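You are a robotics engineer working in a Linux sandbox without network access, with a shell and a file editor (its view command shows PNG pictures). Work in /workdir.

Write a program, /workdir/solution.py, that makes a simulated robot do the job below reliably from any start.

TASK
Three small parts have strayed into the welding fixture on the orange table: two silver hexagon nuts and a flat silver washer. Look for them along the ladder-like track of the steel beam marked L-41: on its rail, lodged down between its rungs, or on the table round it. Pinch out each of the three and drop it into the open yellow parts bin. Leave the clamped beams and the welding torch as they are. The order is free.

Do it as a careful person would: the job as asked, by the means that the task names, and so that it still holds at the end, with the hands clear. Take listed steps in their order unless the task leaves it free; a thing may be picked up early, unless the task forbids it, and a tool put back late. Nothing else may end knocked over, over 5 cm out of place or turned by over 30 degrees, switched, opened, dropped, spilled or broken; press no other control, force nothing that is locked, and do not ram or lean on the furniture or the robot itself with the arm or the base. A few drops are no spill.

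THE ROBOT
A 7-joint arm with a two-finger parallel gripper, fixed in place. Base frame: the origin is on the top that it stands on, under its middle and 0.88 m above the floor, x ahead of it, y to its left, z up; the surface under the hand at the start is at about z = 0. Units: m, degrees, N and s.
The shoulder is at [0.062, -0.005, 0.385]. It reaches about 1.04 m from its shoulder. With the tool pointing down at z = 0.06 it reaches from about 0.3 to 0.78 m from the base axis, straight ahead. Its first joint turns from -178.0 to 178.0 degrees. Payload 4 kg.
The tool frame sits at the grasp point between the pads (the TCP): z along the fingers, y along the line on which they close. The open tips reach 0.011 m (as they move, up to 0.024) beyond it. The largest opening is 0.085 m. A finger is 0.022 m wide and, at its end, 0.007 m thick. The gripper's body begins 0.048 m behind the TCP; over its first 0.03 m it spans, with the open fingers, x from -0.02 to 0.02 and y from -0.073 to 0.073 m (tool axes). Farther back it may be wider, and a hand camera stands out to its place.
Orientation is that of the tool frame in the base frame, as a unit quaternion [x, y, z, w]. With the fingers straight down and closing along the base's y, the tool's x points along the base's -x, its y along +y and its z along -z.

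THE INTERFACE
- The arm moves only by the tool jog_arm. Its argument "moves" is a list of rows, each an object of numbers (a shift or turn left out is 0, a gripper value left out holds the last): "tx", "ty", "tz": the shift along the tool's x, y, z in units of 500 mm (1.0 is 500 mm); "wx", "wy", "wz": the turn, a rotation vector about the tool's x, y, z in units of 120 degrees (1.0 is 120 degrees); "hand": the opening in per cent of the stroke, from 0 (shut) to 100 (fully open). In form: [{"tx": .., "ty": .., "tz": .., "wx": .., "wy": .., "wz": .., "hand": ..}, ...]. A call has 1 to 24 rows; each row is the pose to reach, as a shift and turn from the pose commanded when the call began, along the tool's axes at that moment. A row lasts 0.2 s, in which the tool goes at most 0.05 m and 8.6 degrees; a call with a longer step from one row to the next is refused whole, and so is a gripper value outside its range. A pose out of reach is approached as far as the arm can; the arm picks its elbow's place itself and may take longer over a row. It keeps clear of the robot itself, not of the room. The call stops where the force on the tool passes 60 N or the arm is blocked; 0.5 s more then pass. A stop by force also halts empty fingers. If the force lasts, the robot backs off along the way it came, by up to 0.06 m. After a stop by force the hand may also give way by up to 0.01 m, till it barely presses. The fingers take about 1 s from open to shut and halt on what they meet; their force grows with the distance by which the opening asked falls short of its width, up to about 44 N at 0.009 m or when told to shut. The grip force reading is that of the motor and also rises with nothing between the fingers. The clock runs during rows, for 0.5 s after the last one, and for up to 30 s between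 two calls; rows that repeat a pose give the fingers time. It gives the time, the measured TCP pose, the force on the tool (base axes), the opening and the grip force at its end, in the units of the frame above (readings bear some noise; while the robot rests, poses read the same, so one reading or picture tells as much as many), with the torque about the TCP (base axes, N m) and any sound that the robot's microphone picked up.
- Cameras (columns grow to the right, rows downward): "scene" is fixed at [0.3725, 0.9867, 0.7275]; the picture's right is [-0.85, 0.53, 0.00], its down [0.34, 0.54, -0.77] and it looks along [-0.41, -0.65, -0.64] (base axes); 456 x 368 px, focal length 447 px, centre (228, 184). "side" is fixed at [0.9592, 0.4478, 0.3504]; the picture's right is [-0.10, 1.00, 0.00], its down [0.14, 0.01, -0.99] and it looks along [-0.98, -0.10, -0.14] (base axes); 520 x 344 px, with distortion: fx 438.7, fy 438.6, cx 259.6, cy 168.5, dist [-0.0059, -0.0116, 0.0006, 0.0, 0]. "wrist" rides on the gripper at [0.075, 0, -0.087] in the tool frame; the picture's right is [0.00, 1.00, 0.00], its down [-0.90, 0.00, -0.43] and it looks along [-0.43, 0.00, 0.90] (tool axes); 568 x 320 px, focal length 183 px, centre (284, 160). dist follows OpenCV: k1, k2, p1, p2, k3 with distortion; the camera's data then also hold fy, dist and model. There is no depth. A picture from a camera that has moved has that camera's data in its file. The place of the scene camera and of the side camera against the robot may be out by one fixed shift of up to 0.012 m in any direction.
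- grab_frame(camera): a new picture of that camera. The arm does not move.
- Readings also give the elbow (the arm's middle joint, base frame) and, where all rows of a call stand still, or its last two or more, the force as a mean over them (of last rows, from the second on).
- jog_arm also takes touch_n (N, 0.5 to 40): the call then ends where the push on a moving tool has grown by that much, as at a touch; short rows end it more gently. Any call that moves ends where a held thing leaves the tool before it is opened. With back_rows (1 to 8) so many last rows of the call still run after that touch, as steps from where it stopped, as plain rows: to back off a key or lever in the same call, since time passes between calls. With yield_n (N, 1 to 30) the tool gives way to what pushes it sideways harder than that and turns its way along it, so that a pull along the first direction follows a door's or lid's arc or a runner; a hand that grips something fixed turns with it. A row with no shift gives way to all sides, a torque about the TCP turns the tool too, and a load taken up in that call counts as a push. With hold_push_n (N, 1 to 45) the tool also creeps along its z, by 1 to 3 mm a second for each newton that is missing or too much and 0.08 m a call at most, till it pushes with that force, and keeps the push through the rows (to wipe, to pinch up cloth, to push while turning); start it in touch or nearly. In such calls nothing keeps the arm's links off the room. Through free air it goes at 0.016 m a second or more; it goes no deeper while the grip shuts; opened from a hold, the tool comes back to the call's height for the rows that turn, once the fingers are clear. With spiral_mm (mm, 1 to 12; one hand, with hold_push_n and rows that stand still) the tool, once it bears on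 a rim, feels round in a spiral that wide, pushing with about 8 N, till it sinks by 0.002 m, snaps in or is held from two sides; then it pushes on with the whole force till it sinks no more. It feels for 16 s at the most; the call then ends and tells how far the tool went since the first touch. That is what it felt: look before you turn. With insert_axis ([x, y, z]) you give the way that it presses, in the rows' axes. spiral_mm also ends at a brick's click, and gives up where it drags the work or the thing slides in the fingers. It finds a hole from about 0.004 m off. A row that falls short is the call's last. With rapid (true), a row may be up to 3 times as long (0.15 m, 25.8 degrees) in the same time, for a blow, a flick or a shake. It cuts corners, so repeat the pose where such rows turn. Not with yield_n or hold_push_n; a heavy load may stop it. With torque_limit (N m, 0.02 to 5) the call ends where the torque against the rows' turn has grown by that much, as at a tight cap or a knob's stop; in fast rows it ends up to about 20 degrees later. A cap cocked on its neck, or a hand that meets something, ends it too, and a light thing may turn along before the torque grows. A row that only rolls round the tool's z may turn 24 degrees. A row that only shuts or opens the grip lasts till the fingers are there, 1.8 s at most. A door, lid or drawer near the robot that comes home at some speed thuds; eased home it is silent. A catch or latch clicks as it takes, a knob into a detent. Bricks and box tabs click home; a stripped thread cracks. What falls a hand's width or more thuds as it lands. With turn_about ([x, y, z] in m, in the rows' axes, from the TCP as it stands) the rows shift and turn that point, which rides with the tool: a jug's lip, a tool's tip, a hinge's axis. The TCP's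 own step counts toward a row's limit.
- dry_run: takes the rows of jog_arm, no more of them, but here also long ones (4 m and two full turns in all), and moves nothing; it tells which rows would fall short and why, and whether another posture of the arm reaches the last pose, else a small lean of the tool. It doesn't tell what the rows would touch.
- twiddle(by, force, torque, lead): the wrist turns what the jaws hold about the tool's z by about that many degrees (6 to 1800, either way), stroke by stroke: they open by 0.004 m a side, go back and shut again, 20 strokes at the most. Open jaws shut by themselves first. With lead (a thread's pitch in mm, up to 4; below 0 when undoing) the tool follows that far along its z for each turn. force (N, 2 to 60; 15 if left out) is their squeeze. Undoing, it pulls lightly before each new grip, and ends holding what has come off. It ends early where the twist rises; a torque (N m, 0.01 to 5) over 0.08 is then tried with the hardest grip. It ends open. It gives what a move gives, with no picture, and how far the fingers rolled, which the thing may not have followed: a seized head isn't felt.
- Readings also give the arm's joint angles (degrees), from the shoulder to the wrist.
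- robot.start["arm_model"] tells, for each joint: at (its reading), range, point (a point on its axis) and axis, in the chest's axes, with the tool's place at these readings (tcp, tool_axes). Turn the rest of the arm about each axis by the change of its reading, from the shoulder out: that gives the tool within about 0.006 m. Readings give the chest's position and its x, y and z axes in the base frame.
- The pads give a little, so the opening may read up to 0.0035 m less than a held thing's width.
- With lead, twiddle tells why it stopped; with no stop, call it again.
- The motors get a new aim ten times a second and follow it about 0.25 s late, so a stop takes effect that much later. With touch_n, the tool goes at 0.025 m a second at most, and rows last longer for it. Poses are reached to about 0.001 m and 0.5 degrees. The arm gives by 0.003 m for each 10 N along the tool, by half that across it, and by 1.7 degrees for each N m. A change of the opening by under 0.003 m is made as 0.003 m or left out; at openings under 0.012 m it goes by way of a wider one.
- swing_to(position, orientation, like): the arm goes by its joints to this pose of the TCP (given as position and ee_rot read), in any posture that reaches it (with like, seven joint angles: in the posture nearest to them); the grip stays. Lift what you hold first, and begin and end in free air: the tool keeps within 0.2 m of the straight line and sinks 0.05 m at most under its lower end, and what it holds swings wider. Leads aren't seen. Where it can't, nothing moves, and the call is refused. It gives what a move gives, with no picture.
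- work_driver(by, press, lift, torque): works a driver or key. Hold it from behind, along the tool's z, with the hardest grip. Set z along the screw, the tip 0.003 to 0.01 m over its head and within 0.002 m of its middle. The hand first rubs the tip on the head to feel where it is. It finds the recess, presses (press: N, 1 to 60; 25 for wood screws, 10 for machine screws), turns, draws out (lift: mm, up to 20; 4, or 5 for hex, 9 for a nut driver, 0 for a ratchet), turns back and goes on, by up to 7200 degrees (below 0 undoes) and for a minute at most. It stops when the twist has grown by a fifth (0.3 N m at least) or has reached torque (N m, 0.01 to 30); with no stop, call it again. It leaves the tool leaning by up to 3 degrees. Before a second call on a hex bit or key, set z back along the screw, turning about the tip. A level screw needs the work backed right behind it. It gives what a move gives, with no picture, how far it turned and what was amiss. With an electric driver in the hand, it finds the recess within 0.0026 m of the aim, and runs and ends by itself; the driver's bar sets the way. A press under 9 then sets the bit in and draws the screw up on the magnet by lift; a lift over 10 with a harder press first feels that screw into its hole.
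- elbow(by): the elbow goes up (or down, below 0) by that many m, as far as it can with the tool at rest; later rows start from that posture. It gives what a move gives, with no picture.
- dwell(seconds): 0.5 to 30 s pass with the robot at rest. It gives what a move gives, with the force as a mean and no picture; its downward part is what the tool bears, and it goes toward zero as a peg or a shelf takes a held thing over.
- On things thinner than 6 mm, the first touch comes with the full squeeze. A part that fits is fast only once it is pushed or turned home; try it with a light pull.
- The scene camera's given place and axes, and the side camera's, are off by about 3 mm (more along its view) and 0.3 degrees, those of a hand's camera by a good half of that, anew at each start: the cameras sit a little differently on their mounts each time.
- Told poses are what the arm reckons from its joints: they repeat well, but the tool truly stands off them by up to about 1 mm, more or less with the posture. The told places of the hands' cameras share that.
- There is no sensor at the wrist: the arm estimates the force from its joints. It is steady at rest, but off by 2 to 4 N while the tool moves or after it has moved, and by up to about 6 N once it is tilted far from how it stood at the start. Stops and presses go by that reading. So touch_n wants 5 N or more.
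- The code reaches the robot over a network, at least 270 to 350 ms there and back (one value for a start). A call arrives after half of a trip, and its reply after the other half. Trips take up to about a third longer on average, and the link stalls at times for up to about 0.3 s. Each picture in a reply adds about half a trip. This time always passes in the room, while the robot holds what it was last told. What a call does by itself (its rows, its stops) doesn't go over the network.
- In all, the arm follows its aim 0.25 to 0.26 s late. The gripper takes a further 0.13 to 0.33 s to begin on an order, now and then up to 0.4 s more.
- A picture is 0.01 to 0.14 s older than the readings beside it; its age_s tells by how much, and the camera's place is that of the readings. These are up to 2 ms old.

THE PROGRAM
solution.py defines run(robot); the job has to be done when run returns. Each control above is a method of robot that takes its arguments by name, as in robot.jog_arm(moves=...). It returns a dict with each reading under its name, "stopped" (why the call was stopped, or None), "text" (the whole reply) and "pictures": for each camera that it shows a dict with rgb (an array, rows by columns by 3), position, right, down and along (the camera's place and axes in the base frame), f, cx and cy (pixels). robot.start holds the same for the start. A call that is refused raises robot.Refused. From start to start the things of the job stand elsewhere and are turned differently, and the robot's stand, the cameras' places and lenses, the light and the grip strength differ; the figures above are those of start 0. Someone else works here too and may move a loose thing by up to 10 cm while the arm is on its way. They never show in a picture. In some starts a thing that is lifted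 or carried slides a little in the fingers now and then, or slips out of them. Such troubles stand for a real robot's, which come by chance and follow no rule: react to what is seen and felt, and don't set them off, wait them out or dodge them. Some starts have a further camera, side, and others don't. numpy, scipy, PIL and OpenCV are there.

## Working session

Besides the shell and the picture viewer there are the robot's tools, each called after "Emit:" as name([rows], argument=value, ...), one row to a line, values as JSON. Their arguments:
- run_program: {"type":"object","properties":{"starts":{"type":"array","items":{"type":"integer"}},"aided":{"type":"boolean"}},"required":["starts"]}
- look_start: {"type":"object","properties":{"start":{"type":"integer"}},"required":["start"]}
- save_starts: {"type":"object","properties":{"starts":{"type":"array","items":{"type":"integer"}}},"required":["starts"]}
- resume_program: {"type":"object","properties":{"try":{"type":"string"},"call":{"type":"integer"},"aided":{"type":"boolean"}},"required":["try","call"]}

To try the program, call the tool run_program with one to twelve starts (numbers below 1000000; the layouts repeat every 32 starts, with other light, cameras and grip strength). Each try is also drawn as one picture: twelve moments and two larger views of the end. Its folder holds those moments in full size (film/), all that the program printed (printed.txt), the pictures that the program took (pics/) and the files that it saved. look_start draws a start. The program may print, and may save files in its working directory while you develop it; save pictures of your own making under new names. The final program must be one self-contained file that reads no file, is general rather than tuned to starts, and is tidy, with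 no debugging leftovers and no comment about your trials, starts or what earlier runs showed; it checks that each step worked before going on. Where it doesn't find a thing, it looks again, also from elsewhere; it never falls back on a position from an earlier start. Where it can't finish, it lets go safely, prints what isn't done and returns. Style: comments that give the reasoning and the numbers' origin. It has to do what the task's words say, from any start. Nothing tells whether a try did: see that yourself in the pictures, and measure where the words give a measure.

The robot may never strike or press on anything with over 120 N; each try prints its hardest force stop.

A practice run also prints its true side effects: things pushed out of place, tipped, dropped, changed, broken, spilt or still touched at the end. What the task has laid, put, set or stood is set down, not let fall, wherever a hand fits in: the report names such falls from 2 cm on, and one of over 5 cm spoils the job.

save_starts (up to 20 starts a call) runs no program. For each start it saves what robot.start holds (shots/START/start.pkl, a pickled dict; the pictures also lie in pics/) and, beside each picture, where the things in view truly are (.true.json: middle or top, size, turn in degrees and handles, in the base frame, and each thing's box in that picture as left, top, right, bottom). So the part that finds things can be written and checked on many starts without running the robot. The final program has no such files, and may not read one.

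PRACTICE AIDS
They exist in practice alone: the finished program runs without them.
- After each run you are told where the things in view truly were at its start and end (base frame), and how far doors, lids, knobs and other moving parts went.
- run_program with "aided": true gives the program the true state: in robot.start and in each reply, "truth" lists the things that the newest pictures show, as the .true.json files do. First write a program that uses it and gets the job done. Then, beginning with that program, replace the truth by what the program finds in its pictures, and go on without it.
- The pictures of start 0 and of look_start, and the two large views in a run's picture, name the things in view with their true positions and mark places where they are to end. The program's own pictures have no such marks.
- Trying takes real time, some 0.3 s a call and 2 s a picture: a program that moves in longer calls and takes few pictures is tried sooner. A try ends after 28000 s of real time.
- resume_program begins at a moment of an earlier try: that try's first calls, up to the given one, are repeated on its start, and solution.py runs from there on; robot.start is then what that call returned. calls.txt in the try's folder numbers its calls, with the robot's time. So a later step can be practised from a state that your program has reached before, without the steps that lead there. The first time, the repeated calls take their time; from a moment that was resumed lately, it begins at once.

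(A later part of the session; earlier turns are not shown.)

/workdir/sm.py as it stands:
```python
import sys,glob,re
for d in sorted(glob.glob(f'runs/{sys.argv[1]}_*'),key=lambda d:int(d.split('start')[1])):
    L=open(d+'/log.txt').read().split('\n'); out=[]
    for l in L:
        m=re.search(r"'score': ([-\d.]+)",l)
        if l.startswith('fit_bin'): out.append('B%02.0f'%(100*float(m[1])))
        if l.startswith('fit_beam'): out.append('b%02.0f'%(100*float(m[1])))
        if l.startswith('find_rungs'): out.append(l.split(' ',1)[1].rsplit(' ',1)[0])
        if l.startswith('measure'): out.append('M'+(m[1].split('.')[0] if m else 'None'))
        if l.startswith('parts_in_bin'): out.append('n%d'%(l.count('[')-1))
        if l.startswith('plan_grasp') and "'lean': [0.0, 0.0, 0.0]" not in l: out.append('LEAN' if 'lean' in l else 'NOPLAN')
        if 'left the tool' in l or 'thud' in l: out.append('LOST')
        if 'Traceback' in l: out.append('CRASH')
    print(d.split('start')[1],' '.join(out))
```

Emit:
run_program(starts=[52,53,54,55,56,57,58,59,60,61,62,63], aided=false)

```text
start 52: the program ran to its end; ended at 252 s after 135 calls; force stops 0; side effects: none; picture: runs/019_start52/film.png
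truly, at the start (base frame, m): nut middle [0.235, 0.45, 0.004], turned -90.0 degrees; parts bin middle [0.025, 0.492, 0.063], turned 19.0 degrees; nut middle [0.202, 0.615, 0.074], turned -90.0 degrees; washer middle [0.192, 0.315, 0.071], turned -90.0 degrees
truly, at the end (base frame, m): nut middle [0.014, 0.572, 0.008], turned 41.0 degrees; parts bin middle [0.004, 0.553, 0.063], turned 20.0 degrees; nut middle [-0.005, 0.527, 0.008], turned -71.0 degrees; washer middle [0.004, 0.551, 0.005], turned -70.0 degrees; side pusher pad middle [0.307, 0.215, 0.05], slid to 0.001 (shut -0.022, open 0.003); welding torch trigger middle [0.38, 0.075, 0.017], slid to -0.0 (shut 0.0, open 0.004); welding torch middle [0.369, 0.037, 0.016], turned -50.0 degrees; steel beam workpiece middle [0.222, 0.465, 0.045], turned -90.0 degrees; welding torch nozzle middle [0.334, -0.103, 0.016], turned -50.0 degrees; steel beam workpiece middle [0.572, 0.465, 0.045], turned -90.0 degrees; clamp piston rod middle [0.39, -0.185, 0.088], slid to -0.0001 (shut -0.004, open 0.05)
truly, parts that move: side pusher pad slides from -22 (shut) to 3 (open) mm: 1 at the start, 1 to 1 on the way, 1 at the end; toggle clamp arm turns from -3 (shut) to 78 (open) degrees: -0.1 at the start, -0.1 to -0.1 on the way, -0.1 at the end; clamp piston rod slides from -4 (shut) to 50 (open) mm: -0.1 at the start, -0.1 to -0.1 on the way, -0.1 at the end; welding torch trigger slides from 0 (shut) to 4 (open) mm: -0 at the start, -0 to -0 on the way, -0 at the end; side pusher valve lever turns from -50 (shut) to 50 (open) degrees: 50 at the start, 50 to 50 on the way, 50 at the end
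All three parts were put into the bin, where only 2 can be told apart.

start 53: the program ran to its end; ended at 156 s after 85 calls; force stops 0; side effects: none; picture: runs/019_start53/film.png
truly, at the start (base frame, m): nut middle [0.235, 0.4, 0.004], turned -90.0 degrees; parts bin middle [-0.002, 0.518, 0.063], turned -118.0 degrees; nut middle [0.202, 0.565, 0.074], turned -90.0 degrees; washer middle [0.192, 0.265, 0.071], turned -90.0 degrees; steel beam workpiece middle [0.222, 0.415, 0.045], turned -90.0 degrees
truly, at the end (base frame, m): nut middle [0.011, 0.575, 0.008], turned -97.0 degrees; parts bin middle [-0.002, 0.518, 0.063], turned -118.0 degrees; nut middle [-0.038, 0.535, 0.008], turned -63.0 degrees; washer middle [-0.004, 0.519, 0.005], turned -27.0 degrees; steel beam workpiece middle [0.222, 0.415, 0.045], turned -90.0 degrees; side pusher pad middle [0.307, 0.625, 0.05], slid to 0.001 (shut -0.022, open 0.003); side pusher pad middle [0.307, 0.165, 0.05], slid to 0.001 (shut -0.022, open 0.003); steel beam workpiece middle [0.572, 0.415, 0.045], turned -90.0 degrees
truly, parts that move: side pusher pad slides from -22 (shut) to 3 (open) mm: 1 at the start, 1 to 1 on the way, 1 at the end; toggle clamp arm turns from -3 (shut) to 78 (open) degrees: -0.1 at the start, -0.1 to -0.1 on the way, -0.1 at the end; clamp piston rod slides from -4 (shut) to 50 (open) mm: -0.1 at the start, -0.1 to -0.1 on the way, -0.1 at the end; welding torch trigger slides from 0 (shut) to 4 (open) mm: -0 at the start, -0 to -0 on the way, -0 at the end
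The nut slipped out of the fingers.
Done: both nuts and the washer lie in the bin.

start 54: the program ran to its end; ended at 494 s after 223 calls; force stops 0; side effects: none; picture: runs/019_start54/film.png
truly, at the start (base frame, m): nut middle [0.235, 0.45, 0.004], turned -90.0 degrees; parts bin middle [-0.008, 0.751, 0.063], turned -151.0 degrees; nut middle [0.202, 0.615, 0.074], turned -90.0 degrees; washer middle [0.192, 0.315, 0.071], turned -90.0 degrees; steel beam workpiece middle [0.222, 0.465, 0.045], turned -90.0 degrees; side pusher pad middle [0.307, 0.215, 0.05], slid to 0.001 (shut -0.022, open 0.003)
truly, at the end (base frame, m): nut middle [0.248, 0.54, 0.004], turned 99.0 degrees; parts bin middle [-0.008, 0.751, 0.063], turned -151.0 degrees; nut middle [-0.02, 0.764, 0.008], turned -94.0 degrees; washer middle [-0.003, 0.782, 0.005], turned -60.0 degrees; steel beam workpiece middle [0.222, 0.465, 0.045], turned -90.0 degrees; side pusher pad middle [0.307, 0.675, 0.05], slid to 0.001 (shut -0.022, open 0.003); side pusher pad middle [0.307, 0.215, 0.05], slid to 0.001 (shut -0.022, open 0.003)
truly, parts that move: side pusher pad slides from -22 (shut) to 3 (open) mm: 1 at the start, 1 to 1 on the way, 1 at the end; clamp piston rod slides from -4 (shut) to 50 (open) mm: -0.1 at the start, -0.1 to -0.1 on the way, -0.1 at the end; toggle clamp arm turns from -3 (shut) to 78 (open) degrees: -0.1 at the start, -0.1 to -0.1 on the way, -0.1 at the end; side pusher valve lever turns from -50 (shut) to 50 (open) degrees: 50 at the start, 50 to 50 on the way, 50 at the end; welding torch trigger slides from 0 (shut) to 4 (open) mm: -0 at the start, -0 to -0 on the way, -0 at the end
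The nut slipped out of the fingers.
The hand has no room at the nut.
The hand has no room at the nut.
The hand has no room at the nut.
The hand has no room at the nut.
Not done: only 2 of the three parts are known to be in the bin.

start 55: the program ran to its end; ended at 573 s after 236 calls; force stops 0; side effects: none; picture: runs/019_start55/film.png
truly, at the start (base frame, m): nut middle [0.235, 0.4, 0.004], turned -90.0 degrees; parts bin middle [-0.019, 0.766, 0.063], turned 179.0 degrees; nut middle [0.202, 0.565, 0.074], turned -90.0 degrees; washer middle [0.192, 0.265, 0.071], turned -90.0 degrees; steel beam workpiece middle [0.222, 0.415, 0.045], turned -90.0 degrees
truly, at the end (base frame, m): nut middle [-0.057, 0.73, 0.012], turned -133.0 degrees; parts bin middle [-0.019, 0.766, 0.063], turned 179.0 degrees; nut middle [0.065, 0.759, 0.004], turned -132.0 degrees; washer middle [-0.02, 0.784, 0.005], turned 89.0 degrees; clamp piston rod middle [0.04, 0.995, 0.088], slid to -0.0001 (shut -0.004, open 0.05); toggle clamp arm middle [0.131, 0.995, 0.133], turned to -0.1 degrees (shut -3.0, open 78.0); side pusher pad middle [0.307, 0.625, 0.05], slid to 0.001 (shut -0.022, open 0.003); steel beam workpiece middle [0.222, 0.415, 0.045], turned -90.0 degrees; side pusher pad middle [0.307, 1.07, 0.05], slid to 0.001 (shut -0.022, open 0.003)
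truly, parts that move: side pusher pad slides from -22 (shut) to 3 (open) mm: 1 at the start, 1 to 1 on the way, 1 at the end; clamp piston rod slides from -4 (shut) to 50 (open) mm: -0.1 at the start, -0.1 to -0.1 on the way, -0.1 at the end; toggle clamp arm turns from -3 (shut) to 78 (open) degrees: -0.1 at the start, -0.1 to -0.1 on the way, -0.1 at the end; side pusher valve lever turns from -50 (shut) to 50 (open) degrees: 50 at the start, 50 to 50 on the way, 50 at the end; welding torch trigger slides from 0 (shut) to 4 (open) mm: -0 at the start, -0 to -0 on the way, -0 at the end
The nut slipped out of the fingers.
Drawing the nut into the open.
Drawing the nut into the open.
Drawing the nut into the open.
Drawing the nut into the open.
Drawing the nut into the open.
Drawing the nut into the open.
Not done: only 2 of the three parts are known to be in the bin.

start 56: the program ran to its end; ended at 291 s after 157 calls; force stops 0; side effects: none; picture: runs/019_start56/film.png
truly, at the start (base frame, m): nut middle [0.4, -0.235, 0.004], turned 180.0 degrees; parts bin middle [0.725, 0.035, 0.063], turned -81.0 degrees; nut middle [0.565, -0.202, 0.074], turned 180.0 degrees; washer middle [0.265, -0.192, 0.071], turned 180.0 degrees; steel beam workpiece middle [0.415, -0.222, 0.045], turned 180.0 degrees
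truly, at the end (base frame, m): nut middle [0.73, 0.02, 0.01], turned 30.0 degrees; parts bin middle [0.725, 0.035, 0.063], turned -81.0 degrees; nut middle [0.686, 0.03, 0.008], turned -171.0 degrees; washer middle [0.728, 0.034, 0.005], turned -170.0 degrees; side pusher pad middle [0.165, -0.307, 0.05], slid to 0.001 (shut -0.022, open 0.003); steel beam workpiece middle [0.415, -0.222, 0.045], turned 180.0 degrees; steel beam workpiece middle [0.415, -0.572, 0.045], turned 180.0 degrees; welding torch trigger middle [0.025, -0.38, 0.017], slid to -0.0 (shut 0.0, open 0.004); welding torch middle [-0.013, -0.369, 0.016], turned -140.0 degrees; side pusher pad middle [0.625, -0.307, 0.05], slid to 0.001 (shut -0.022, open 0.003); side pusher pad middle [0.165, -0.657, 0.05], slid to 0.001 (shut -0.022, open 0.003)
truly, parts that move: side pusher pad slides from -22 (shut) to 3 (open) mm: 1 at the start, 1 to 1 on the way, 1 at the end; clamp piston rod slides from -4 (shut) to 50 (open) mm: -0.1 at the start, -0.1 to -0.1 on the way, -0.1 at the end; toggle clamp arm turns from -3 (shut) to 78 (open) degrees: -0.1 at the start, -0.1 to -0.1 on the way, -0.1 at the end; toggle clamp arm turns from -3 (shut) to 78 (open) degrees: -0.1 at the start, -0.1 to -0.1 on the way, -0.1 at the end; toggle clamp arm turns from -3 (shut) to 78 (open) degrees: -0.1 at the start, -0.1 to -0.1 on the way, -0.1 at the end; side pusher valve lever turns from -50 (shut) to 50 (open) degrees: 50 at the start, 50 to 50 on the way, 50 at the end; welding torch trigger slides from 0 (shut) to 4 (open) mm: -0 at the start, -0 to -0 on the way, -0 at the end
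The jaws found no washer.
All three parts were put into the bin, where only 2 can be told apart.

start 57: the program ran to its end; ended at 159 s after 89 calls; force stops 0; side effects: none; picture: runs/019_start57/film.png
truly, at the start (base frame, m): nut middle [0.235, 0.35, 0.004], turned -90.0 degrees; parts bin middle [0.027, 0.706, 0.063], turned 11.0 degrees; nut middle [0.202, 0.515, 0.074], turned -90.0 degrees; washer middle [0.192, 0.215, 0.071], turned -90.0 degrees; steel beam workpiece middle [0.221, 0.365, 0.045], turned -90.0 degrees; steel beam workpiece middle [0.571, 0.365, 0.045], turned -90.0 degrees; side pusher pad middle [0.307, 0.575, 0.05], slid to 0.001 (shut -0.022, open 0.003); side pusher pad middle [0.307, 0.115, 0.05], slid to 0.001 (shut -0.022, open 0.003)
truly, at the end (base frame, m): nut middle [0.039, 0.756, 0.012], turned -21.0 degrees; parts bin middle [0.027, 0.706, 0.063], turned 11.0 degrees; nut middle [0.036, 0.665, 0.008], turned -79.0 degrees; washer middle [0.026, 0.705, 0.005], turned -78.0 degrees; clamp piston rod middle [0.04, 0.945, 0.088], slid to -0.0001 (shut -0.004, open 0.05); toggle clamp arm middle [0.131, 0.945, 0.133], turned to -0.1 degrees (shut -3.0, open 78.0); side pusher pad middle [0.307, 0.575, 0.05], slid to 0.001 (shut -0.022, open 0.003); steel beam workpiece middle [0.221, 0.365, 0.045], turned -90.0 degrees
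truly, parts that move: side pusher pad slides from -22 (shut) to 3 (open) mm: 1 at the start, 1 to 1 on the way, 1 at the end; toggle clamp arm turns from -3 (shut) to 78 (open) degrees: -0.1 at the start, -0.1 to -0.1 on the way, -0.1 at the end; clamp piston rod slides from -4 (shut) to 50 (open) mm: -0.1 at the start, -0.1 to -0.1 on the way, -0.1 at the end; side pusher valve lever turns from -50 (shut) to 50 (open) degrees: 50 at the start, 50 to 50 on the way, 50 at the end; welding torch trigger slides from 0 (shut) to 4 (open) mm: -0 at the start, -0 to -0 on the way, -0 at the end
Done: both nuts and the washer lie in the bin.

start 58: the program ran to its end; ended at 249 s after 125 calls; force stops 0; side effects: none; picture: runs/019_start58/film.png
truly, at the start (base frame, m): nut middle [0.235, 0.4, 0.004], turned -90.0 degrees; parts bin middle [0.007, 0.743, 0.063], turned 179.0 degrees; nut middle [0.202, 0.565, 0.074], turned -90.0 degrees; washer middle [0.192, 0.265, 0.071], turned -90.0 degrees; side pusher pad middle [0.307, 0.165, 0.05], slid to 0.001 (shut -0.022, open 0.003); steel beam workpiece middle [0.222, 0.415, 0.045], turned -90.0 degrees; steel beam workpiece middle [0.572, 0.415, 0.045], turned -90.0 degrees; welding torch trigger middle [0.38, 0.025, 0.017], slid to -0.0 (shut 0.0, open 0.004); welding torch middle [0.369, -0.013, 0.016], turned -50.0 degrees
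truly, at the end (base frame, m): nut middle [0.026, 0.767, 0.011], turned -92.0 degrees; parts bin middle [0.007, 0.743, 0.063], turned 179.0 degrees; nut middle [0.026, 0.767, 0.019], turned -92.0 degrees; washer middle [0.026, 0.764, 0.005], turned -92.0 degrees; side pusher pad middle [0.307, 0.165, 0.05], slid to 0.001 (shut -0.022, open 0.003); steel beam workpiece middle [0.222, 0.415, 0.045], turned -90.0 degrees; welding torch trigger middle [0.38, 0.025, 0.017], slid to -0.0 (shut 0.0, open 0.004); welding torch middle [0.369, -0.013, 0.016], turned -50.0 degrees; steel beam workpiece middle [0.572, 0.415, 0.045], turned -90.0 degrees; welding torch nozzle middle [0.334, -0.153, 0.016], turned -50.0 degrees; side pusher pad middle [0.307, 0.625, 0.05], slid to 0.001 (shut -0.022, open 0.003)
truly, parts that move: side pusher pad slides from -22 (shut) to 3 (open) mm: 1 at the start, 1 to 1 on the way, 1 at the end; welding torch trigger slides from 0 (shut) to 4 (open) mm: -0 at the start, -0 to -0 on the way, -0 at the end; toggle clamp arm turns from -3 (shut) to 78 (open) degrees: -0.1 at the start, -0.1 to -0.1 on the way, -0.1 at the end; clamp piston rod slides from -4 (shut) to 50 (open) mm: -0.1 at the start, -0.1 to -0.1 on the way, -0.1 at the end; side pusher valve lever turns from -50 (shut) to 50 (open) degrees: 50 at the start, 50 to 50 on the way, 50 at the end; toggle clamp arm turns from -3 (shut) to 78 (open) degrees: -0.1 at the start, -0.1 to -0.1 on the way, -0.1 at the end; toggle clamp arm turns from -3 (shut) to 78 (open) degrees: -0.1 at the start, -0.1 to -0.1 on the way, -0.1 at the end
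All three parts were put into the bin, where only 1 can be told apart.

start 59: the program ran to its end; ended at 188 s after 96 calls; force stops 0; side effects: none; picture: runs/019_start59/film.png
truly, at the start (base frame, m): parts bin middle [0.012, 0.526, 0.063], turned 0.0 degrees; nut middle [0.202, 0.565, 0.074], turned -90.0 degrees; washer middle [0.192, 0.265, 0.071], turned -90.0 degrees; steel beam workpiece middle [0.222, 0.415, 0.045], turned -90.0 degrees; side pusher pad middle [0.307, 0.625, 0.05], slid to 0.001 (shut -0.022, open 0.003)
truly, at the end (base frame, m): nut middle [-0.005, 0.544, 0.008], turned -92.0 degrees; parts bin middle [0.012, 0.526, 0.063], turned 0.0 degrees; nut middle [0.015, 0.485, 0.008], turned 53.0 degrees; washer middle [0.015, 0.524, 0.005], turned 91.0 degrees; steel beam workpiece middle [0.222, 0.415, 0.045], turned -90.0 degrees; side pusher pad middle [0.307, 0.625, 0.05], slid to 0.001 (shut -0.022, open 0.003)
truly, parts that move: side pusher pad slides from -22 (shut) to 3 (open) mm: 1 at the start, 1 to 1 on the way, 1 at the end; toggle clamp arm turns from -3 (shut) to 78 (open) degrees: -0.1 at the start, -0.1 to -0.1 on the way, -0.1 at the end; clamp piston rod slides from -4 (shut) to 50 (open) mm: -0.1 at the start, -0.1 to -0.1 on the way, -0.1 at the end; side pusher valve lever turns from -50 (shut) to 50 (open) degrees: 50 at the start, 50 to 50 on the way, 50 at the end
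Done: both nuts and the washer lie in the bin.

start 60: the program ran to its end; ended at 175 s after 85 calls; force stops 0; side effects: none; picture: runs/019_start60/film.png
truly, at the start (base frame, m): nut middle [0.235, 0.4, 0.004], turned -90.0 degrees; parts bin middle [0.053, 0.793, 0.063], turned 1.0 degrees; nut middle [0.202, 0.565, 0.074], turned -90.0 degrees; washer middle [0.192, 0.265, 0.071], turned -90.0 degrees; steel beam workpiece middle [0.222, 0.415, 0.045], turned -90.0 degrees
truly, at the end (base frame, m): nut middle [0.022, 0.769, 0.012], turned -83.0 degrees; parts bin middle [0.053, 0.793, 0.063], turned 1.0 degrees; nut middle [0.059, 0.785, 0.012], turned 127.0 degrees; washer middle [0.052, 0.752, 0.005], turned -88.0 degrees; steel beam workpiece middle [0.222, 0.415, 0.045], turned -90.0 degrees; side pusher pad middle [0.307, 0.625, 0.05], slid to 0.001 (shut -0.022, open 0.003); side pusher pad middle [0.307, 0.165, 0.05], slid to 0.001 (shut -0.022, open 0.003); steel beam workpiece middle [0.572, 0.415, 0.045], turned -90.0 degrees
truly, parts that move: side pusher pad slides from -22 (shut) to 3 (open) mm: 1 at the start, 1 to 1 on the way, 1 at the end; toggle clamp arm turns from -3 (shut) to 78 (open) degrees: -0.1 at the start, -0.1 to -0.1 on the way, -0.1 at the end; clamp piston rod slides from -4 (shut) to 50 (open) mm: -0.1 at the start, -0.1 to -0.1 on the way, -0.1 at the end; side pusher valve lever turns from -50 (shut) to 50 (open) degrees: 50 at the start, 50 to 50 on the way, 50 at the end
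Done: both nuts and the washer lie in the bin.

start 61: the program ran to its end; ended at 163 s after 86 calls; force stops 0; side effects: none; picture: runs/019_start61/film.png
truly, at the start (base frame, m): nut middle [0.235, 0.35, 0.004], turned -90.0 degrees; parts bin middle [0.027, 0.676, 0.063], turned -170.0 degrees; nut middle [0.202, 0.515, 0.074], turned -90.0 degrees; washer middle [0.192, 0.215, 0.071], turned -90.0 degrees; steel beam workpiece middle [0.222, 0.365, 0.045], turned -90.0 degrees
truly, at the end (base frame, m): nut middle [0.028, 0.739, 0.012], turned 164.0 degrees; parts bin middle [0.027, 0.676, 0.063], turned -170.0 degrees; nut middle [0.021, 0.716, 0.008], turned -80.0 degrees; washer middle [0.029, 0.677, 0.005], turned -80.0 degrees; clamp piston rod middle [0.04, 0.945, 0.088], slid to -0.0001 (shut -0.004, open 0.05); toggle clamp arm middle [0.131, 0.945, 0.133], turned to -0.1 degrees (shut -3.0, open 78.0); side pusher pad middle [0.307, 0.575, 0.05], slid to 0.001 (shut -0.022, open 0.003); steel beam workpiece middle [0.222, 0.365, 0.045], turned -90.0 degrees
truly, parts that move: side pusher pad slides from -22 (shut) to 3 (open) mm: 1 at the start, 1 to 1 on the way, 1 at the end; toggle clamp arm turns from -3 (shut) to 78 (open) degrees: -0.1 at the start, -0.1 to -0.1 on the way, -0.1 at the end; clamp piston rod slides from -4 (shut) to 50 (open) mm: -0.1 at the start, -0.1 to -0.1 on the way, -0.1 at the end; side pusher valve lever turns from -50 (shut) to 50 (open) degrees: 50 at the start, 50 to 50 on the way, 50 at the end; welding torch trigger slides from 0 (shut) to 4 (open) mm: -0 at the start, -0 to -0 on the way, -0 at the end
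Done: both nuts and the washer lie in the bin.

start 62: the program ran to its end; ended at 177 s after 88 calls; force stops 0; side effects: none; picture: runs/019_start62/film.png
truly, at the start (base frame, m): nut middle [0.4, -0.235, 0.004], turned 180.0 degrees; parts bin middle [0.803, 0.03, 0.063], turned 80.0 degrees; nut middle [0.565, -0.202, 0.074], turned 180.0 degrees; washer middle [0.265, -0.192, 0.071], turned 180.0 degrees; side pusher pad middle [0.165, -0.307, 0.05], slid to 0.001 (shut -0.022, open 0.003); steel beam workpiece middle [0.415, -0.222, 0.045], turned 180.0 degrees
truly, at the end (base frame, m): nut middle [0.871, 0.064, 0.008], turned 137.0 degrees; parts bin middle [0.803, 0.03, 0.063], turned 80.0 degrees; nut middle [0.836, 0.048, 0.008], turned -10.0 degrees; washer middle [0.802, 0.01, 0.005], turned 170.0 degrees; toggle clamp arm middle [0.995, -0.131, 0.133], turned to -0.1 degrees (shut -3.0, open 78.0); clamp piston rod middle [0.995, -0.04, 0.088], slid to -0.0001 (shut -0.004, open 0.05); side pusher pad middle [0.625, -0.307, 0.05], slid to 0.001 (shut -0.022, open 0.003)
truly, parts that move: side pusher pad slides from -22 (shut) to 3 (open) mm: 1 at the start, 1 to 1 on the way, 1 at the end; toggle clamp arm turns from -3 (shut) to 78 (open) degrees: -0.1 at the start, -0.1 to -0.1 on the way, -0.1 at the end; clamp piston rod slides from -4 (shut) to 50 (open) mm: -0.1 at the start, -0.1 to -0.1 on the way, -0.1 at the end; toggle clamp arm turns from -3 (shut) to 78 (open) degrees: -0.1 at the start, -0.1 to -0.1 on the way, -0.1 at the end; toggle clamp arm turns from -3 (shut) to 78 (open) degrees: -0.1 at the start, -0.1 to -0.1 on the way, -0.1 at the end; side pusher valve lever turns from -50 (shut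) to 50 (open) degrees: 50 at the start, 50 to 50 on the way, 50 at the end; welding torch trigger slides from 0 (shut) to 4 (open) mm: -0 at the start, -0 to -0 on the way, -0 at the end
Done: both nuts and the washer lie in the bin.

start 63: the program ran to its end; ended at 172 s after 89 calls; force stops 0; side effects: none; picture: runs/019_start63/film.png
truly, at the start (base frame, m): nut middle [0.235, 0.4, 0.004], turned -90.0 degrees; parts bin middle [0.011, 0.736, 0.063], turned -34.0 degrees; nut middle [0.202, 0.565, 0.074], turned -90.0 degrees; washer middle [0.192, 0.265, 0.071], turned -90.0 degrees; steel beam workpiece middle [0.222, 0.415, 0.045], turned -90.0 degrees
truly, at the end (base frame, m): nut middle [0.035, 0.765, 0.008], turned 103.0 degrees; parts bin middle [0.011, 0.736, 0.063], turned -34.0 degrees; nut middle [-0.022, 0.7, 0.008], turned -160.0 degrees; washer middle [0.013, 0.737, 0.005], turned 56.0 degrees; side pusher pad middle [0.307, 0.625, 0.05], slid to 0.001 (shut -0.022, open 0.003); clamp piston rod middle [0.04, 0.995, 0.088], slid to -0.0001 (shut -0.004, open 0.05); steel beam workpiece middle [0.222, 0.415, 0.045], turned -90.0 degrees
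truly, parts that move: side pusher pad slides from -22 (shut) to 3 (open) mm: 1 at the start, 1 to 1 on the way, 1 at the end; toggle clamp arm turns from -3 (shut) to 78 (open) degrees: -0.1 at the start, -0.1 to -0.1 on the way, -0.1 at the end; clamp piston rod slides from -4 (shut) to 50 (open) mm: -0.1 at the start, -0.1 to -0.1 on the way, -0.1 at the end; side pusher valve lever turns from -50 (shut) to 50 (open) degrees: 50 at the start, 50 to 50 on the way, 50 at the end
Done: both nuts and the washer lie in the bin.
```

```bash
cd /workdir && python3 sm.py 019 | cut -c1-260; for s in 54 55; do echo == $s; n=$(grep -n "left the tool" runs/019_start$s/log.txt | head -1 | cut -d: -f1); sed -n "$((n-7)),$((n+22))p" runs/019_start$s/log.txt | grep -v "pic \|^fit_b" | sed -E "s/\[[-0-9, ]+\] (ose|the|a |$)/ /" | cut -c1-190; done
```

```text
52 B95 b13 b75 B94 B78 B96 n0 b67 M95 b66 B48 B35 B95 B96 n0 B48 B45 B96 n1 M194 b88 [-0.0985, 0.0715] LEAN B51 B37 B96 n1 M122 LEAN B62 B51 B96 n2 B96 n2
53 B96 b13 b73 B97 B78 B97 n0 b68 M112 b67 B55 B51 B97 n1 M122 B60 B44 B97 n2 M186 b85 [-0.0973, 0.0727] LEAN LOST B97 n3
54 B95 b13 b71 B78 B62 B78 n0 b67 M103 b67 B52 B41 B79 n1 M166 b86 [-0.0966, 0.0744] LEAN LOST B79 n1 M112 B62 B51 B79 n1 M81 b89 [-0.0189, 0.1831] NOPLAN B80 n1 M96 b91 [-0.0181, 0.1829] NOPLAN B79 n1 M80 b91 [-0.0184, 0.1836] NOPLAN B79 n1 M106 b88 [-0.0169,
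55 B93 b15 b75 B67 B58 B67 n0 b66 M115 b66 B58 B39 B68 n1 M125 LOST B68 n1 M183 b84 [-0.0972, 0.0728] LEAN B46 B40 B68 n2 B68 n2 M128 NOPLAN M129 NOPLAN M146 NOPLAN M146 NOPLAN M151 NOPLAN M140 NOPLAN M139 B68 n2 M146 B68 n2 M133
56 B98 b12 b77 B96 B77 B96 n0 b69 M106 b68 LEAN M114 LEAN B52 B53 B97 n1 M110 LEAN B59 B46 B97 n2 M189 b88 [-0.0987, 0.0723] LEAN B51 B47 B97 n2 B97 n2
57 B93 b26 b65 B79 B63 B80 n0 b69 M104 b69 B57 B53 B79 n1 M111 B59 B48 B97 n2 M163 b87 [-0.0993, 0.0707] LEAN B51 B47 B78 n3
58 B95 b20 b62 B67 B61 B67 n1 b67 M65 b67 B51 B43 B67 n1 M175 b88 [-0.0989, 0.0711] LEAN B52 B43 B67 n1 M77 LEAN B52 B43 B66 n2 B67 n1
59 B91 b10 b67 B90 B78 B95 n0 b67 M106 b67 B51 B96 n0 B97 n1 M116 B59 B97 n1 B96 n2 M191 b86 [-0.0989, 0.0711] LEAN B61 B55 B97 n3
60 B96 b38 B66 B80 B66 n0 b67 M111 b68 B59 B54 B67 n1 M115 B56 B53 B66 n2 M189 b85 [-0.0992, 0.0708] LEAN B61 B51 B67 n3
61 B85 b42 B85 B85 B85 n0 b70 M111 b70 B54 B51 B96 n1 M122 B58 B47 B97 n2 M180 b87 [-0.0996, 0.0704] LEAN B55 B38 B96 n3
62 B92 b14 b74 B81 B61 B81 n0 b67 M128 b66 LEAN B51 B45 B81 n1 M135 LEAN B51 B40 B80 n2 M188 b85 [-0.1005, 0.0695] LEAN B53 B36 B80 n3
63 B92 b17 b64 B79 B62 B79 n0 b64 M119 b67 B56 B53 B78 n1 M119 B60 B44 B78 n2 M189 b87 [-0.0993, 0.0707] LEAN B51 B46 B78 n3
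== 54
   jog 58 3 {'touch_n': 8}  t 113.9 [0.2348, 0.4484, 0.0315] F [-2.9, 1.3, 0.1] 0.0267 0.1 [69, 54, 3, 105, -15, 17, -53]  
   jog 59 11 {'touch_n': 5}  t 116.6 [0.2354, 0.4492, 0.0253] F [0.5, -1.7, -0.9] 0.0267 0.0   now lies on the row's line, as far along as the tool got 
feel_down -0.0003 3.6s
   jog 60 1 {} 0.0 t 118.3 [0.2352, 0.4492, 0.0256] F [2.0, -0.7, 0.4] 0.0189 43.6 [69, 55, 3, 104, -15, 17, -53]  
pick True 10.2s
plan_release {'position': [-0.0234, 0.7401, 0.0789], 'yaw': 390.0, 'lean': [-0.7211, 7.9674, 0.0]} 0.1s
   jog 61 20 {}  t 120.1 [0.2344, 0.4481, 0.1644] F [0.1, -0.4, -0.6] 0.0 35.9 [73, 38, 8, 104, -12, 35, -57] ng left the tool; the commanded pose is now the measured one 
   jog 62 11 {}  t 123.1 [-0.0285, 0.7067, 0.2781] F [1.7, 0.4, -0.4] 0.0 34.8 [97, 60, -2, 31, 2, 83, -38]  
parts_in_bin [[-0.0041, 0.7824, 0.008]] 0.0s
   jog 64 10 {}  t 126.7 [0.159, 0.4479, 0.1826] F [-0.1, 0.2, 0.1] 0.0 34.7 [84, 36, 10, 102, -8, 42, -70]  
sightings [] 0.3s
   jog 66 2 {}  t 128.8 [0.1633, 0.5016, 0.1825] F [-0.5, 0.7, -1.5] 0.0 35.4 [85, 41, 11, 91, -9, 49, -70]  
sightings [{'kind': 'nut', 'top': [0.2019, 0.6152, 0.078], 'score': 114.8994}] 0.4s
   jog 68 4 {}  t 132.0 [0.1274, 0.6148, 0.1832] F [1.0, 1.8, -1.6] 0.0 35.1 [88, 54, 11, 63, -10, 64, -77]  
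sightings [{'kind': 'nut', 'top': [0.2024, 0.6157, 0.078], 'score': 102.8867}, {'kind': 'nut', 'top': [0.2468, 0.5413, 0.008], 'score': 99.4529}] 0.4s
   jog 70 2 {}  t 134.9 [0.1284, 0.5715, 0.183] F [0.1, 1.6, 0.2] 0.0 35.4 [89, 48, 11, 76, -10, 56, -76]  
   jog 72 3 {}  t 136.9 [0.1275, 0.6601, 0.1826] F [1.7, 0.2, -0.7] 0.0 35.6 [88, 60, 11, 48, -10, 72, -80]  
measure [{'kind': 'nut', 'top': [0.2011, 0.616, 0.0776], 'score': 112.0345}, [-0.0, -0.0001], ['.', '.', '.']] 0.1s
plan_grasp {'position': [0.2011, 0.616, 0.0939], 'yaw': 0.0, 'lean': [0.0, 0.0, 0.0]} 0.1s
   jog 74 1 {} 27.0 t 139.4 [0.1275, 0.66, 0.1828] F [0.9, 0.5, 0.4] 0.0267 0.0 [88, 60, 11, 49, -10, 72, -80]  
   jog 75 3 {}  t 140.8 [0.2, 0.6162, 0.175] F [0.5, 0.1, -1.7] 0.0267 0.1 [81, 56, 10, 60, -10, 65, -71]  
   jog 76 1 {'touch_n': 8}  t 141.9 [0.2021, 0.6159, 0.1686] F [-0.9, 1.2, -1.3] 0.0267 0.0 [81, 56, 10, 60, -10, 64, -71]  
== 55
   jog 53 2 {'touch_n': 8}  t 106.5 [0.202, 0.5654, 0.1002] F [0.4, -1.7, -0.3] 0.0267 0.0 [78, 56, 5, 76, -5, 48, -72]  
   jog 54 12 {'touch_n': 5}  t 109.6 [0.2019, 0.5653, 0.0942] F [0.4, -1.6, 0.8] 0.0267 0.6   now lies on the row's line, as far along as the tool got 
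feel_down 0.0003 3.3s
   jog 55 1 {} 0.0 t 111.0 [0.202, 0.5654, 0.0947] F [0.4, -1.7, 0.6] 0.0189 25.6 [78, 56, 5, 76, -6, 47, -72]  
pick True 7.2s
plan_release {'position': [-0.0191, 0.818, 0.0819], 'yaw': 359.5, 'lean': [-2.0903, 19.8905, 0.0]} 0.2s
   jog 56 16 {}  t 114.8 [0.0333, 0.7773, 0.1729] F [-1.1, -1.2, -0.7] 0.0 20.9 [93, 67, 6, 37, -8, 60, -89] ng left the tool; the commanded pose is now the measured one ['heard: thud']
   jog 57 17 {}  t 119.0 [-0.0057, 0.71, 0.2757] F [1.0, -0.1, -1.9] 0.0 20.8 [92, 61, -12, 30, 11, 83, 21]  
parts_in_bin [[-0.0204, 0.7839, 0.008]] 0.0s
   jog 59 8 {}  t 122.9 [-0.0028, 0.7181, 0.179] F [0.1, -0.6, 0.4] 0.0 20.9 [94, 68, -3, 32, 3, 76, -36]  
sightings [] 0.4s
   jog 61 10 {}  t 126.7 [0.1612, 0.4027, 0.1831] F [0.4, -0.2, 0.3] 0.0 21.1 [82, 32, 9, 111, -8, 38, -68]  
sightings [{'kind': 'nut', 'top': [0.236, 0.4006, 0.008], 'score': 183.3267}] 0.5s
   jog 63 2 {}  t 128.8 [0.1611, 0.3559, 0.1828] F [0.1, -1.0, -0.2] 0.0 21.4 [80, 28, 9, 119, -7, 33, -66]  
   jog 65 3 {}  t 130.7 [0.1607, 0.4453, 0.1825] F [-0.5, -3.5, 0.1] 0.0 21.3 [83, 36, 9, 102, -8, 43, -71]  
measure [{'kind': 'nut', 'top': [0.2358, 0.4004, 0.0075], 'score': 183.7429}, [0.0, 0.0], ['.', '.', '.']] 0.1s
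find_rungs [-0.0972, 0.0728] 0.0s
plan_grasp {'position': [0.2358, 0.3983, 0.0256], 'yaw': -0.25, 'lean': [0.0218, 5.0, 0.0]} 0.2s
   jog 67 1 {} 27.0 t 133.1 [0.1609, 0.4452, 0.1829] F [-0.5, -3.5, -0.2] 0.0267 0.1 [83, 36, 9, 102, -8, 42, -71]  
   jog 68 3 {}  t 134.5 [0.236, 0.3986, 0.1753] F [0.0, 0.8, -0.9] 0.0267 0.0 [68, 33, 5, 112, -10, 32, -56]  
   jog 69 2 {'touch_n': 8}  t 137.3 [0.2358, 0.3991, 0.1249] F [-0.5, -1.4, 1.1] 0.0267 0.1 [67, 39, 4, 114, -11, 23, -55]  
```

```bash
cd /workdir && cat src/x_hold.py; for d in runs/0*; do [ -f $d/log.txt ] || continue; if grep -q "x_drop\|DROPS" $d/solution.py; then continue; fi; n=$(grep -c "left the tool" $d/log.txt); [ $n -gt 0 ] && echo "$d $n"; done
```

```text
def run(robot):
    arm=Arm(robot); out=open('hold.txt','w')
    T=robot.start['truth']
    A=abs([t for t in T if t['name']=='washer'][0]['yaw']+90)<10
    ang=0 if A else -90
    along=heading(ang+90); across=heading(ang)
    def nut(near):
        o=robot.grab_frame(camera='wrist')
        c=[t for t in o['truth'] if t['name']=='nut']
        return min(c,key=lambda t:np.linalg.norm(np.array(t['centre'])-near),default=None)
    home=across*0.187+along*0.50
    n=max([t for t in T if t['name']=='nut'],key=lambda t:t['centre'][2]); p=np.array(n['centre'])
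    rng=np.random.default_rng(int(abs(robot.start['position'][0])*1e4))
    conds=[(c,h) for c in ('corner','flat') for h in ('hard','light')]
    for k,i in enumerate(list(rng.permutation(4))+list(rng.permutation(4))):
        c,h=conds[i]
        for _ in range(2):
            arm.travel(Pose(at_height(p,0.165),ang)); arm.grip(0.027)
            n=nut(p); p=np.array(n['centre'])
            if abs(p[2]-0.074)>0.002 or n['tilt']>5: print('nut off',n['centre'],n['tilt']); return
            base=n['yaw']+90+(30 if c=='flat' else 0)
            yaw=min((base+60*j for j in range(-6,7)),key=lambda y:abs(y-ang))
            g=tips_at(at_height(p,0.07),yaw,np.zeros(3),0.027)
            arm.move(g.at(0.125)); n=nut(p)
            if level_distance(n['centre'],p)<0.002: break
            p=np.array(n['centre'])
        z=g.position[2]
        arm.move(g.at(z+0.006),touch_n=8); arm.move(g.at(z-0.005),step=0.001,touch_n=5)
        w=0.0187 if c=='corner' else 0.016
        arm.grip(0 if h=='hard' else w-0.0018)
        w0,f0=arm.opening,arm.reading['grasp_force']; t0=arm.reading['time']; lost=False; rel=None
        try:
            arm.move(g.at(z+0.02),step=0.03)
            for j in range(8):
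                arm.move(Pose(at_height(home+along*(0.09 if j%2 else -0.09),z+0.02),yaw+(20 if j%2 else -20)),step=0.03)
            arm.move(Pose(at_height(home,z+0.02),ang)); n=nut(arm.pose.position); rel=np.round((np.array(n['centre'])-arm.pose.position)*1000,1).tolist(),n['tilt']
            arm.move(Pose(at_height(home,z+0.002),ang),step=0.01)
        except Slipped: lost=True
        print(c,h,w0,f0,'LOST' if lost else 'ok',round(arm.reading['time']-t0,1),arm.opening,arm.reading['grasp_force'],rel,file=out,flush=True)
        p=at_height(arm.pose.position,0.074)
        arm.grip(0.027); arm.move(arm.pose.at(0.165))
runs/009_start9 1
runs/012_start1 2
runs/012_start18 1
runs/012_start2 1
runs/012_start26 1
runs/012_start9 1
runs/018_start48 1
runs/019_start53 1
runs/019_start54 1
runs/019_start55 1
```

```bash
cd /workdir && for f in runs/*/hold.txt; do echo "$f: $(awk '{printf "%s/%s %s %s %s | ", $1,$2,$4,$5,$6}' $f)"; done; echo; for d in 009_start9 012_start1 012_start18 012_start2 012_start26 012_start9 018_start48 019_start53 019_start54 019_start55; do echo "== $d"; grep -B3 "left the tool" runs/$d/log.txt | grep jog | sed -E "s/\[[-0-9, ]+\] (ose|the|a |ng|$)/ /" | cut -c1-130; done
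```

```text
runs/013_start1/hold.txt: flat/light 17.6 LOST 2.6 | flat/hard 22.9 ok 21.7 | corner/light 17.2 ok 21.7 | corner/hard 22.7 ok 23.4 | corner/hard 22.9 ok 22.2 | flat/light 17.6 ok 21.6 | corner/light 17.3 LOST 16.4 | flat/hard 22.8 ok 22.3 | 
runs/013_start14/hold.txt: flat/light 20.4 ok 23.2 | flat/hard 34.6 ok 22.5 | corner/hard 34.7 ok 22.2 | corner/light 20.4 ok 22.5 | flat/hard 34.5 ok 22.4 | corner/light 20.3 ok 23.1 | flat/light 20.6 ok 22.3 | corner/hard 35.2 ok 22.1 | 
runs/013_start18/hold.txt: flat/hard 36.0 ok 23.8 | flat/light 16.8 ok 22.7 | corner/light 16.6 LOST 12.2 | corner/hard 36.0 ok 21.6 | corner/hard 36.3 ok 23.0 | flat/hard 36.1 ok 23.4 | flat/light 16.6 ok 22.7 | corner/light 20.9 ok 21.6 | 
runs/013_start2/hold.txt: flat/hard 24.1 ok 23.6 | corner/hard 23.8 ok 21.8 | flat/light 19.4 ok 21.9 | corner/light 18.4 LOST 9.7 | corner/light 18.5 LOST 16.3 | flat/light 18.7 ok 21.9 | flat/hard 24.7 ok 21.9 | corner/hard 25.4 ok 22.2 | 
runs/013_start6/hold.txt: corner/hard 38.4 ok 22.1 | flat/light 18.1 LOST 3.0 | flat/hard 37.5 ok 22.1 | corner/light 16.8 ok 22.0 | flat/hard 37.3 ok 22.6 | flat/light 18.1 LOST 1.4 | corner/light 17.1 LOST 21.9 | corner/hard 37.4 ok 22.0 | 
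runs/013_start9/hold.txt: flat/light 17.7 ok 22.6 | corner/hard 31.4 ok 21.7 | flat/hard 31.2 ok 22.1 | corner/light 16.6 LOST 5.4 | flat/hard 30.8 ok 23.0 | flat/light 17.3 ok 22.1 | corner/light 16.9 LOST 15.2 | corner/hard 30.8 ok 23.0 | 

== 009_start9
== 012_start1
   jog 55 2 {'touch_n': 6}  t 105.7 [-0.0392, 0.613, 0.1347] F [0.7, -0.6, -0.4] 0.0189 22.9 [85, 62, -33, 64, 32, 62, -23]  
   jog 57 2 {'touch_n': 6}  t 110.2 [-0.0398, 0.6133, 0.0642] F [1.3, 0.1, -0.7] 0.0 18.9   left the tool; the commanded pose is n
   jog 76 5 {}  t 141.5 [0.2347, 0.3987, 0.1746] F [0.5, -0.6, -2.7] 0.0189 22.9 [56, 34, -13, 111, 10, 31, -75]  
   jog 77 14 {}  t 144.8 [0.0241, 0.6228, 0.1742] F [1.5, -0.4, -1.1] 0.0 18.9   left the tool; the commanded pose is now the meas
== 012_start18
   jog 73 3 {}  t 138.2 [0.2011, 0.615, 0.1735] F [0.7, -0.2, -1.5] 0.0189 36.4 [75, 56, -5, 60, 4, 64, -80]  
   jog 74 20 {}  t 142.7 [0.0446, 0.6178, 0.1748] F [-0.9, 0.4, -0.2] 0.0 28.8   left the tool; the commanded pose is now the meas
== 012_start2
   jog 58 16 {}  t 119.3 [0.0094, 0.7986, 0.1747] F [-1.0, -1.8, 1.5] 0.0187 24.5 [93, 73, -3, 23, 3, 68, -57]  
   jog 60 1 {'touch_n': 6}  t 121.5 [0.0094, 0.7986, 0.1565] F [-0.7, -1.2, 2.0] 0.0 20.0   left the tool; the commanded pose is n
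== 012_start26
   jog 29 1 {} 23.3 t 58.9 [0.1919, 0.2668, 0.094] F [1.4, 0.4, 2.7] 0.024 0.5 [64, 38, 1, 135, -7, 7, -56]  
   jog 30 1 {} 28.0 t 60.4 [0.1919, 0.2668, 0.0937] F [1.2, 0.2, 2.9] 0.0281 0.1 [64, 38, 1, 135, -7, 7, -56]  
   jog 31 1 {} 23.1 t 63.0 [0.1919, 0.2664, 0.094] F [1.2, 1.1, 1.0] 0.024 1.0   left the tool; the commanded pose is now the meas
== 012_start9
   jog 75 11 {'touch_n': 5}  t 134.3 [0.2354, 0.3976, 0.0251] F [0.1, 0.2, -0.9] 0.0276 0.1   now lies on the row's line, as far a
   jog 76 1 {} 0.0 t 135.9 [0.2344, 0.398, 0.0253] F [0.2, 0.5, 0.4] 0.0189 31.1 [63, 53, -2, 114, -6, 9, -58]  
   jog 77 5 {}  t 137.6 [0.2342, 0.3964, 0.1422] F [0.0, 0.5, -0.4] 0.0 25.0   left the tool; the commanded pose is now the measur
== 018_start48
   jog 102 1 {'touch_n': 6}  t 181.4 [-0.035, 0.7083, 0.1349] F [1.0, 1.0, 1.7] 0.0182 21.7 [96, 75, -11, 25, 11, 80, -21]  
   jog 104 2 {'touch_n': 6}  t 184.0 [-0.0361, 0.7083, 0.1029] F [0.8, -0.8, 1.8] 0.0 17.1   left the tool; the commanded pose is 
== 019_start53
   jog 80 1 {} 0.0 t 146.4 [0.2348, 0.3972, 0.0255] F [0.6, 0.4, 0.4] 0.0189 28.9 [63, 53, -3, 113, 1, 9, -65]  
   jog 81 16 {}  t 150.3 [-0.0008, 0.5527, 0.1757] F [1.9, 1.8, -0.9] 0.0 21.2   left the tool; the commanded pose is now the meas
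== 019_start54
   jog 60 1 {} 0.0 t 118.3 [0.2352, 0.4492, 0.0256] F [2.0, -0.7, 0.4] 0.0189 43.6 [69, 55, 3, 104, -15, 17, -53]  
   jog 61 20 {}  t 120.1 [0.2344, 0.4481, 0.1644] F [0.1, -0.4, -0.6] 0.0 35.9   left the tool; the commanded pose is now the meas
== 019_start55
   jog 55 1 {} 0.0 t 111.0 [0.202, 0.5654, 0.0947] F [0.4, -1.7, 0.6] 0.0189 25.6 [78, 56, 5, 76, -6, 47, -72]  
   jog 56 16 {}  t 114.8 [0.0333, 0.7773, 0.1729] F [-1.1, -1.2, -0.7] 0.0 20.9   left the tool; the commanded pose is now the mea
```

```bash
cd /workdir && cat runs/*/hold.txt | sort | cut -c1-110; grep -h "plan_release" -A8 runs/01[289]_start*/log.txt | grep " jog " | awk '{for(i=1;i<=NF;i++) if($i=="F"){w=$(i+4); if (w>0.012 && w<0.0225) print w}}' | sort | uniq -c
```

```text
corner hard 0.0187 23.8 ok 21.8 0.0161 25.0 ([-0.4, -0.8, -16.2], 0)
corner hard 0.0187 25.4 ok 22.2 0.0163 24.8 ([0.3, -0.3, -19.3], 0)
corner hard 0.0187 34.7 ok 22.2 0.0187 35.0 ([0.4, 0.8, -19.7], 0)
corner hard 0.0187 35.2 ok 22.1 0.0187 34.6 ([0.8, 0.3, -20.0], 0)
corner hard 0.0188 37.4 ok 22.0 0.016 37.6 ([-0.9, -0.1, -18.7], 0)
corner hard 0.0188 38.4 ok 22.1 0.0164 37.4 ([-0.2, 0.1, -19.4], 1)
corner hard 0.0189 22.7 ok 23.4 0.0163 22.5 ([-1.5, -0.5, -20.5], 1)
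corner hard 0.0189 22.9 ok 22.2 0.0163 22.7 ([-1.3, -0.6, -21.1], 0)
corner hard 0.0189 30.8 ok 23.0 0.0159 30.9 ([-0.1, 0.8, -15.3], 0)
corner hard 0.0189 31.4 ok 21.7 0.0165 31.3 ([0.2, 1.1, -19.8], 0)
corner hard 0.0189 36.0 ok 21.6 0.016 35.3 ([-0.2, 0.6, -17.5], 0)
corner hard 0.0189 36.3 ok 23.0 0.0163 35.9 ([-0.3, 0.4, -20.6], 0)
corner light 0.0187 18.4 LOST 9.7 0.0168 0.0 None
corner light 0.0187 18.5 LOST 16.3 0.0173 0.0 None
corner light 0.0187 20.3 ok 23.1 0.0187 20.0 ([0.4, 0.4, -19.2], 0)
corner light 0.0187 20.4 ok 22.5 0.0187 20.3 ([-0.2, 0.6, -19.8], 0)
corner light 0.0188 16.8 ok 22.0 0.0188 17.1 ([1.1, -0.7, -21.0], 0)
corner light 0.0188 17.1 LOST 21.9 0.0236 0.7 None
corner light 0.0189 16.6 LOST 12.2 0.0168 0.1 None
corner light 0.0189 16.6 LOST 5.4 0.0192 1.1 None
corner light 0.0189 16.9 LOST 15.2 0.0165 0.0 None
corner light 0.0189 17.2 ok 21.7 0.0184 16.8 ([0.3, -0.6, -21.2], 1)
corner light 0.0189 17.3 LOST 16.4 0.0168 0.0 None
corner light 0.0189 20.9 ok 21.6 0.0189 20.9 ([0.2, -0.1, -20.8], 0)
flat hard 0.0159 30.8 ok 23.0 0.0159 31.1 ([-0.7, -0.3, -19.0], 1)
flat hard 0.0159 31.2 ok 22.1 0.0159 30.7 ([-0.7, 0.5, -11.8], 1)
flat hard 0.016 36.0 ok 23.8 0.016 35.7 ([-0.8, 0.2, -15.2], 0)
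flat hard 0.016 36.1 ok 23.4 0.016 35.7 ([-1.2, 0.1, -11.1], 1)
flat hard 0.016 37.3 ok 22.6 0.016 37.7 ([-1.1, 0.0, -21.0], 0)
flat hard 0.016 37.5 ok 22.1 0.016 37.3 ([-0.3, 0.3, -17.7], 0)
flat hard 0.0161 22.8 ok 22.3 0.0161 23.1 ([0.8, -1.4, -16.2], 0)
flat hard 0.0161 22.9 ok 21.7 0.0161 22.6 ([0.5, -1.1, -16.9], 0)
flat hard 0.0161 24.1 ok 23.6 0.0161 24.8 ([-1.7, 0.1, -15.1], 1)
flat hard 0.0161 24.7 ok 21.9 0.0161 24.8 ([0.3, 0.8, -10.9], 0)
flat hard 0.0161 34.5 ok 22.4 0.0161 34.5 ([0.3, 0.3, -20.0], 1)
flat hard 0.0161 34.6 ok 22.5 0.0161 35.0 ([-1.3, 0.2, -20.2], 0)
flat light 0.0159 17.3 ok 22.1 0.0159 17.9 ([-0.4, -0.4, -18.9], 1)
flat light 0.0159 17.7 ok 22.6 0.0159 16.5 ([-1.6, -0.8, -14.7], 0)
flat light 0.016 16.6 ok 22.7 0.016 16.8 ([0.7, -0.9, -20.3], 0)
flat light 0.016 16.8 ok 22.7 0.016 19.9 ([-2.5, -0.1, -16.8], 0)
flat light 0.016 18.1 LOST 1.4 0.0128 0.1 None
flat light 0.016 18.1 LOST 3.0 0.0128 0.0 None
flat light 0.0161 17.6 LOST 2.6 0.0076 0.0 None
flat light 0.0161 17.6 ok 21.6 0.0161 17.8 ([-0.3, -1.1, -17.7], 0)
flat light 0.0161 18.7 ok 21.9 0.0161 18.5 ([0.3, -0.1, -16.0], 0)
flat light 0.0161 19.4 ok 21.9 0.0161 18.9 ([-1.6, -0.4, -16.5], 1)
flat light 0.0161 20.4 ok 23.2 0.0161 20.6 ([0.3, 0.7, -20.0], 0)
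flat light 0.0161 20.6 ok 22.3 0.0161 20.2 ([0.4, 0.8, -19.7], 0)
      4 0.0159
      3 0.016
      8 0.0164
      6 0.0165
      6 0.0179
      2 0.0182
      3 0.0183
     13 0.0184
      3 0.0185
     58 0.0187
     26 0.0188
     74 0.0189
```

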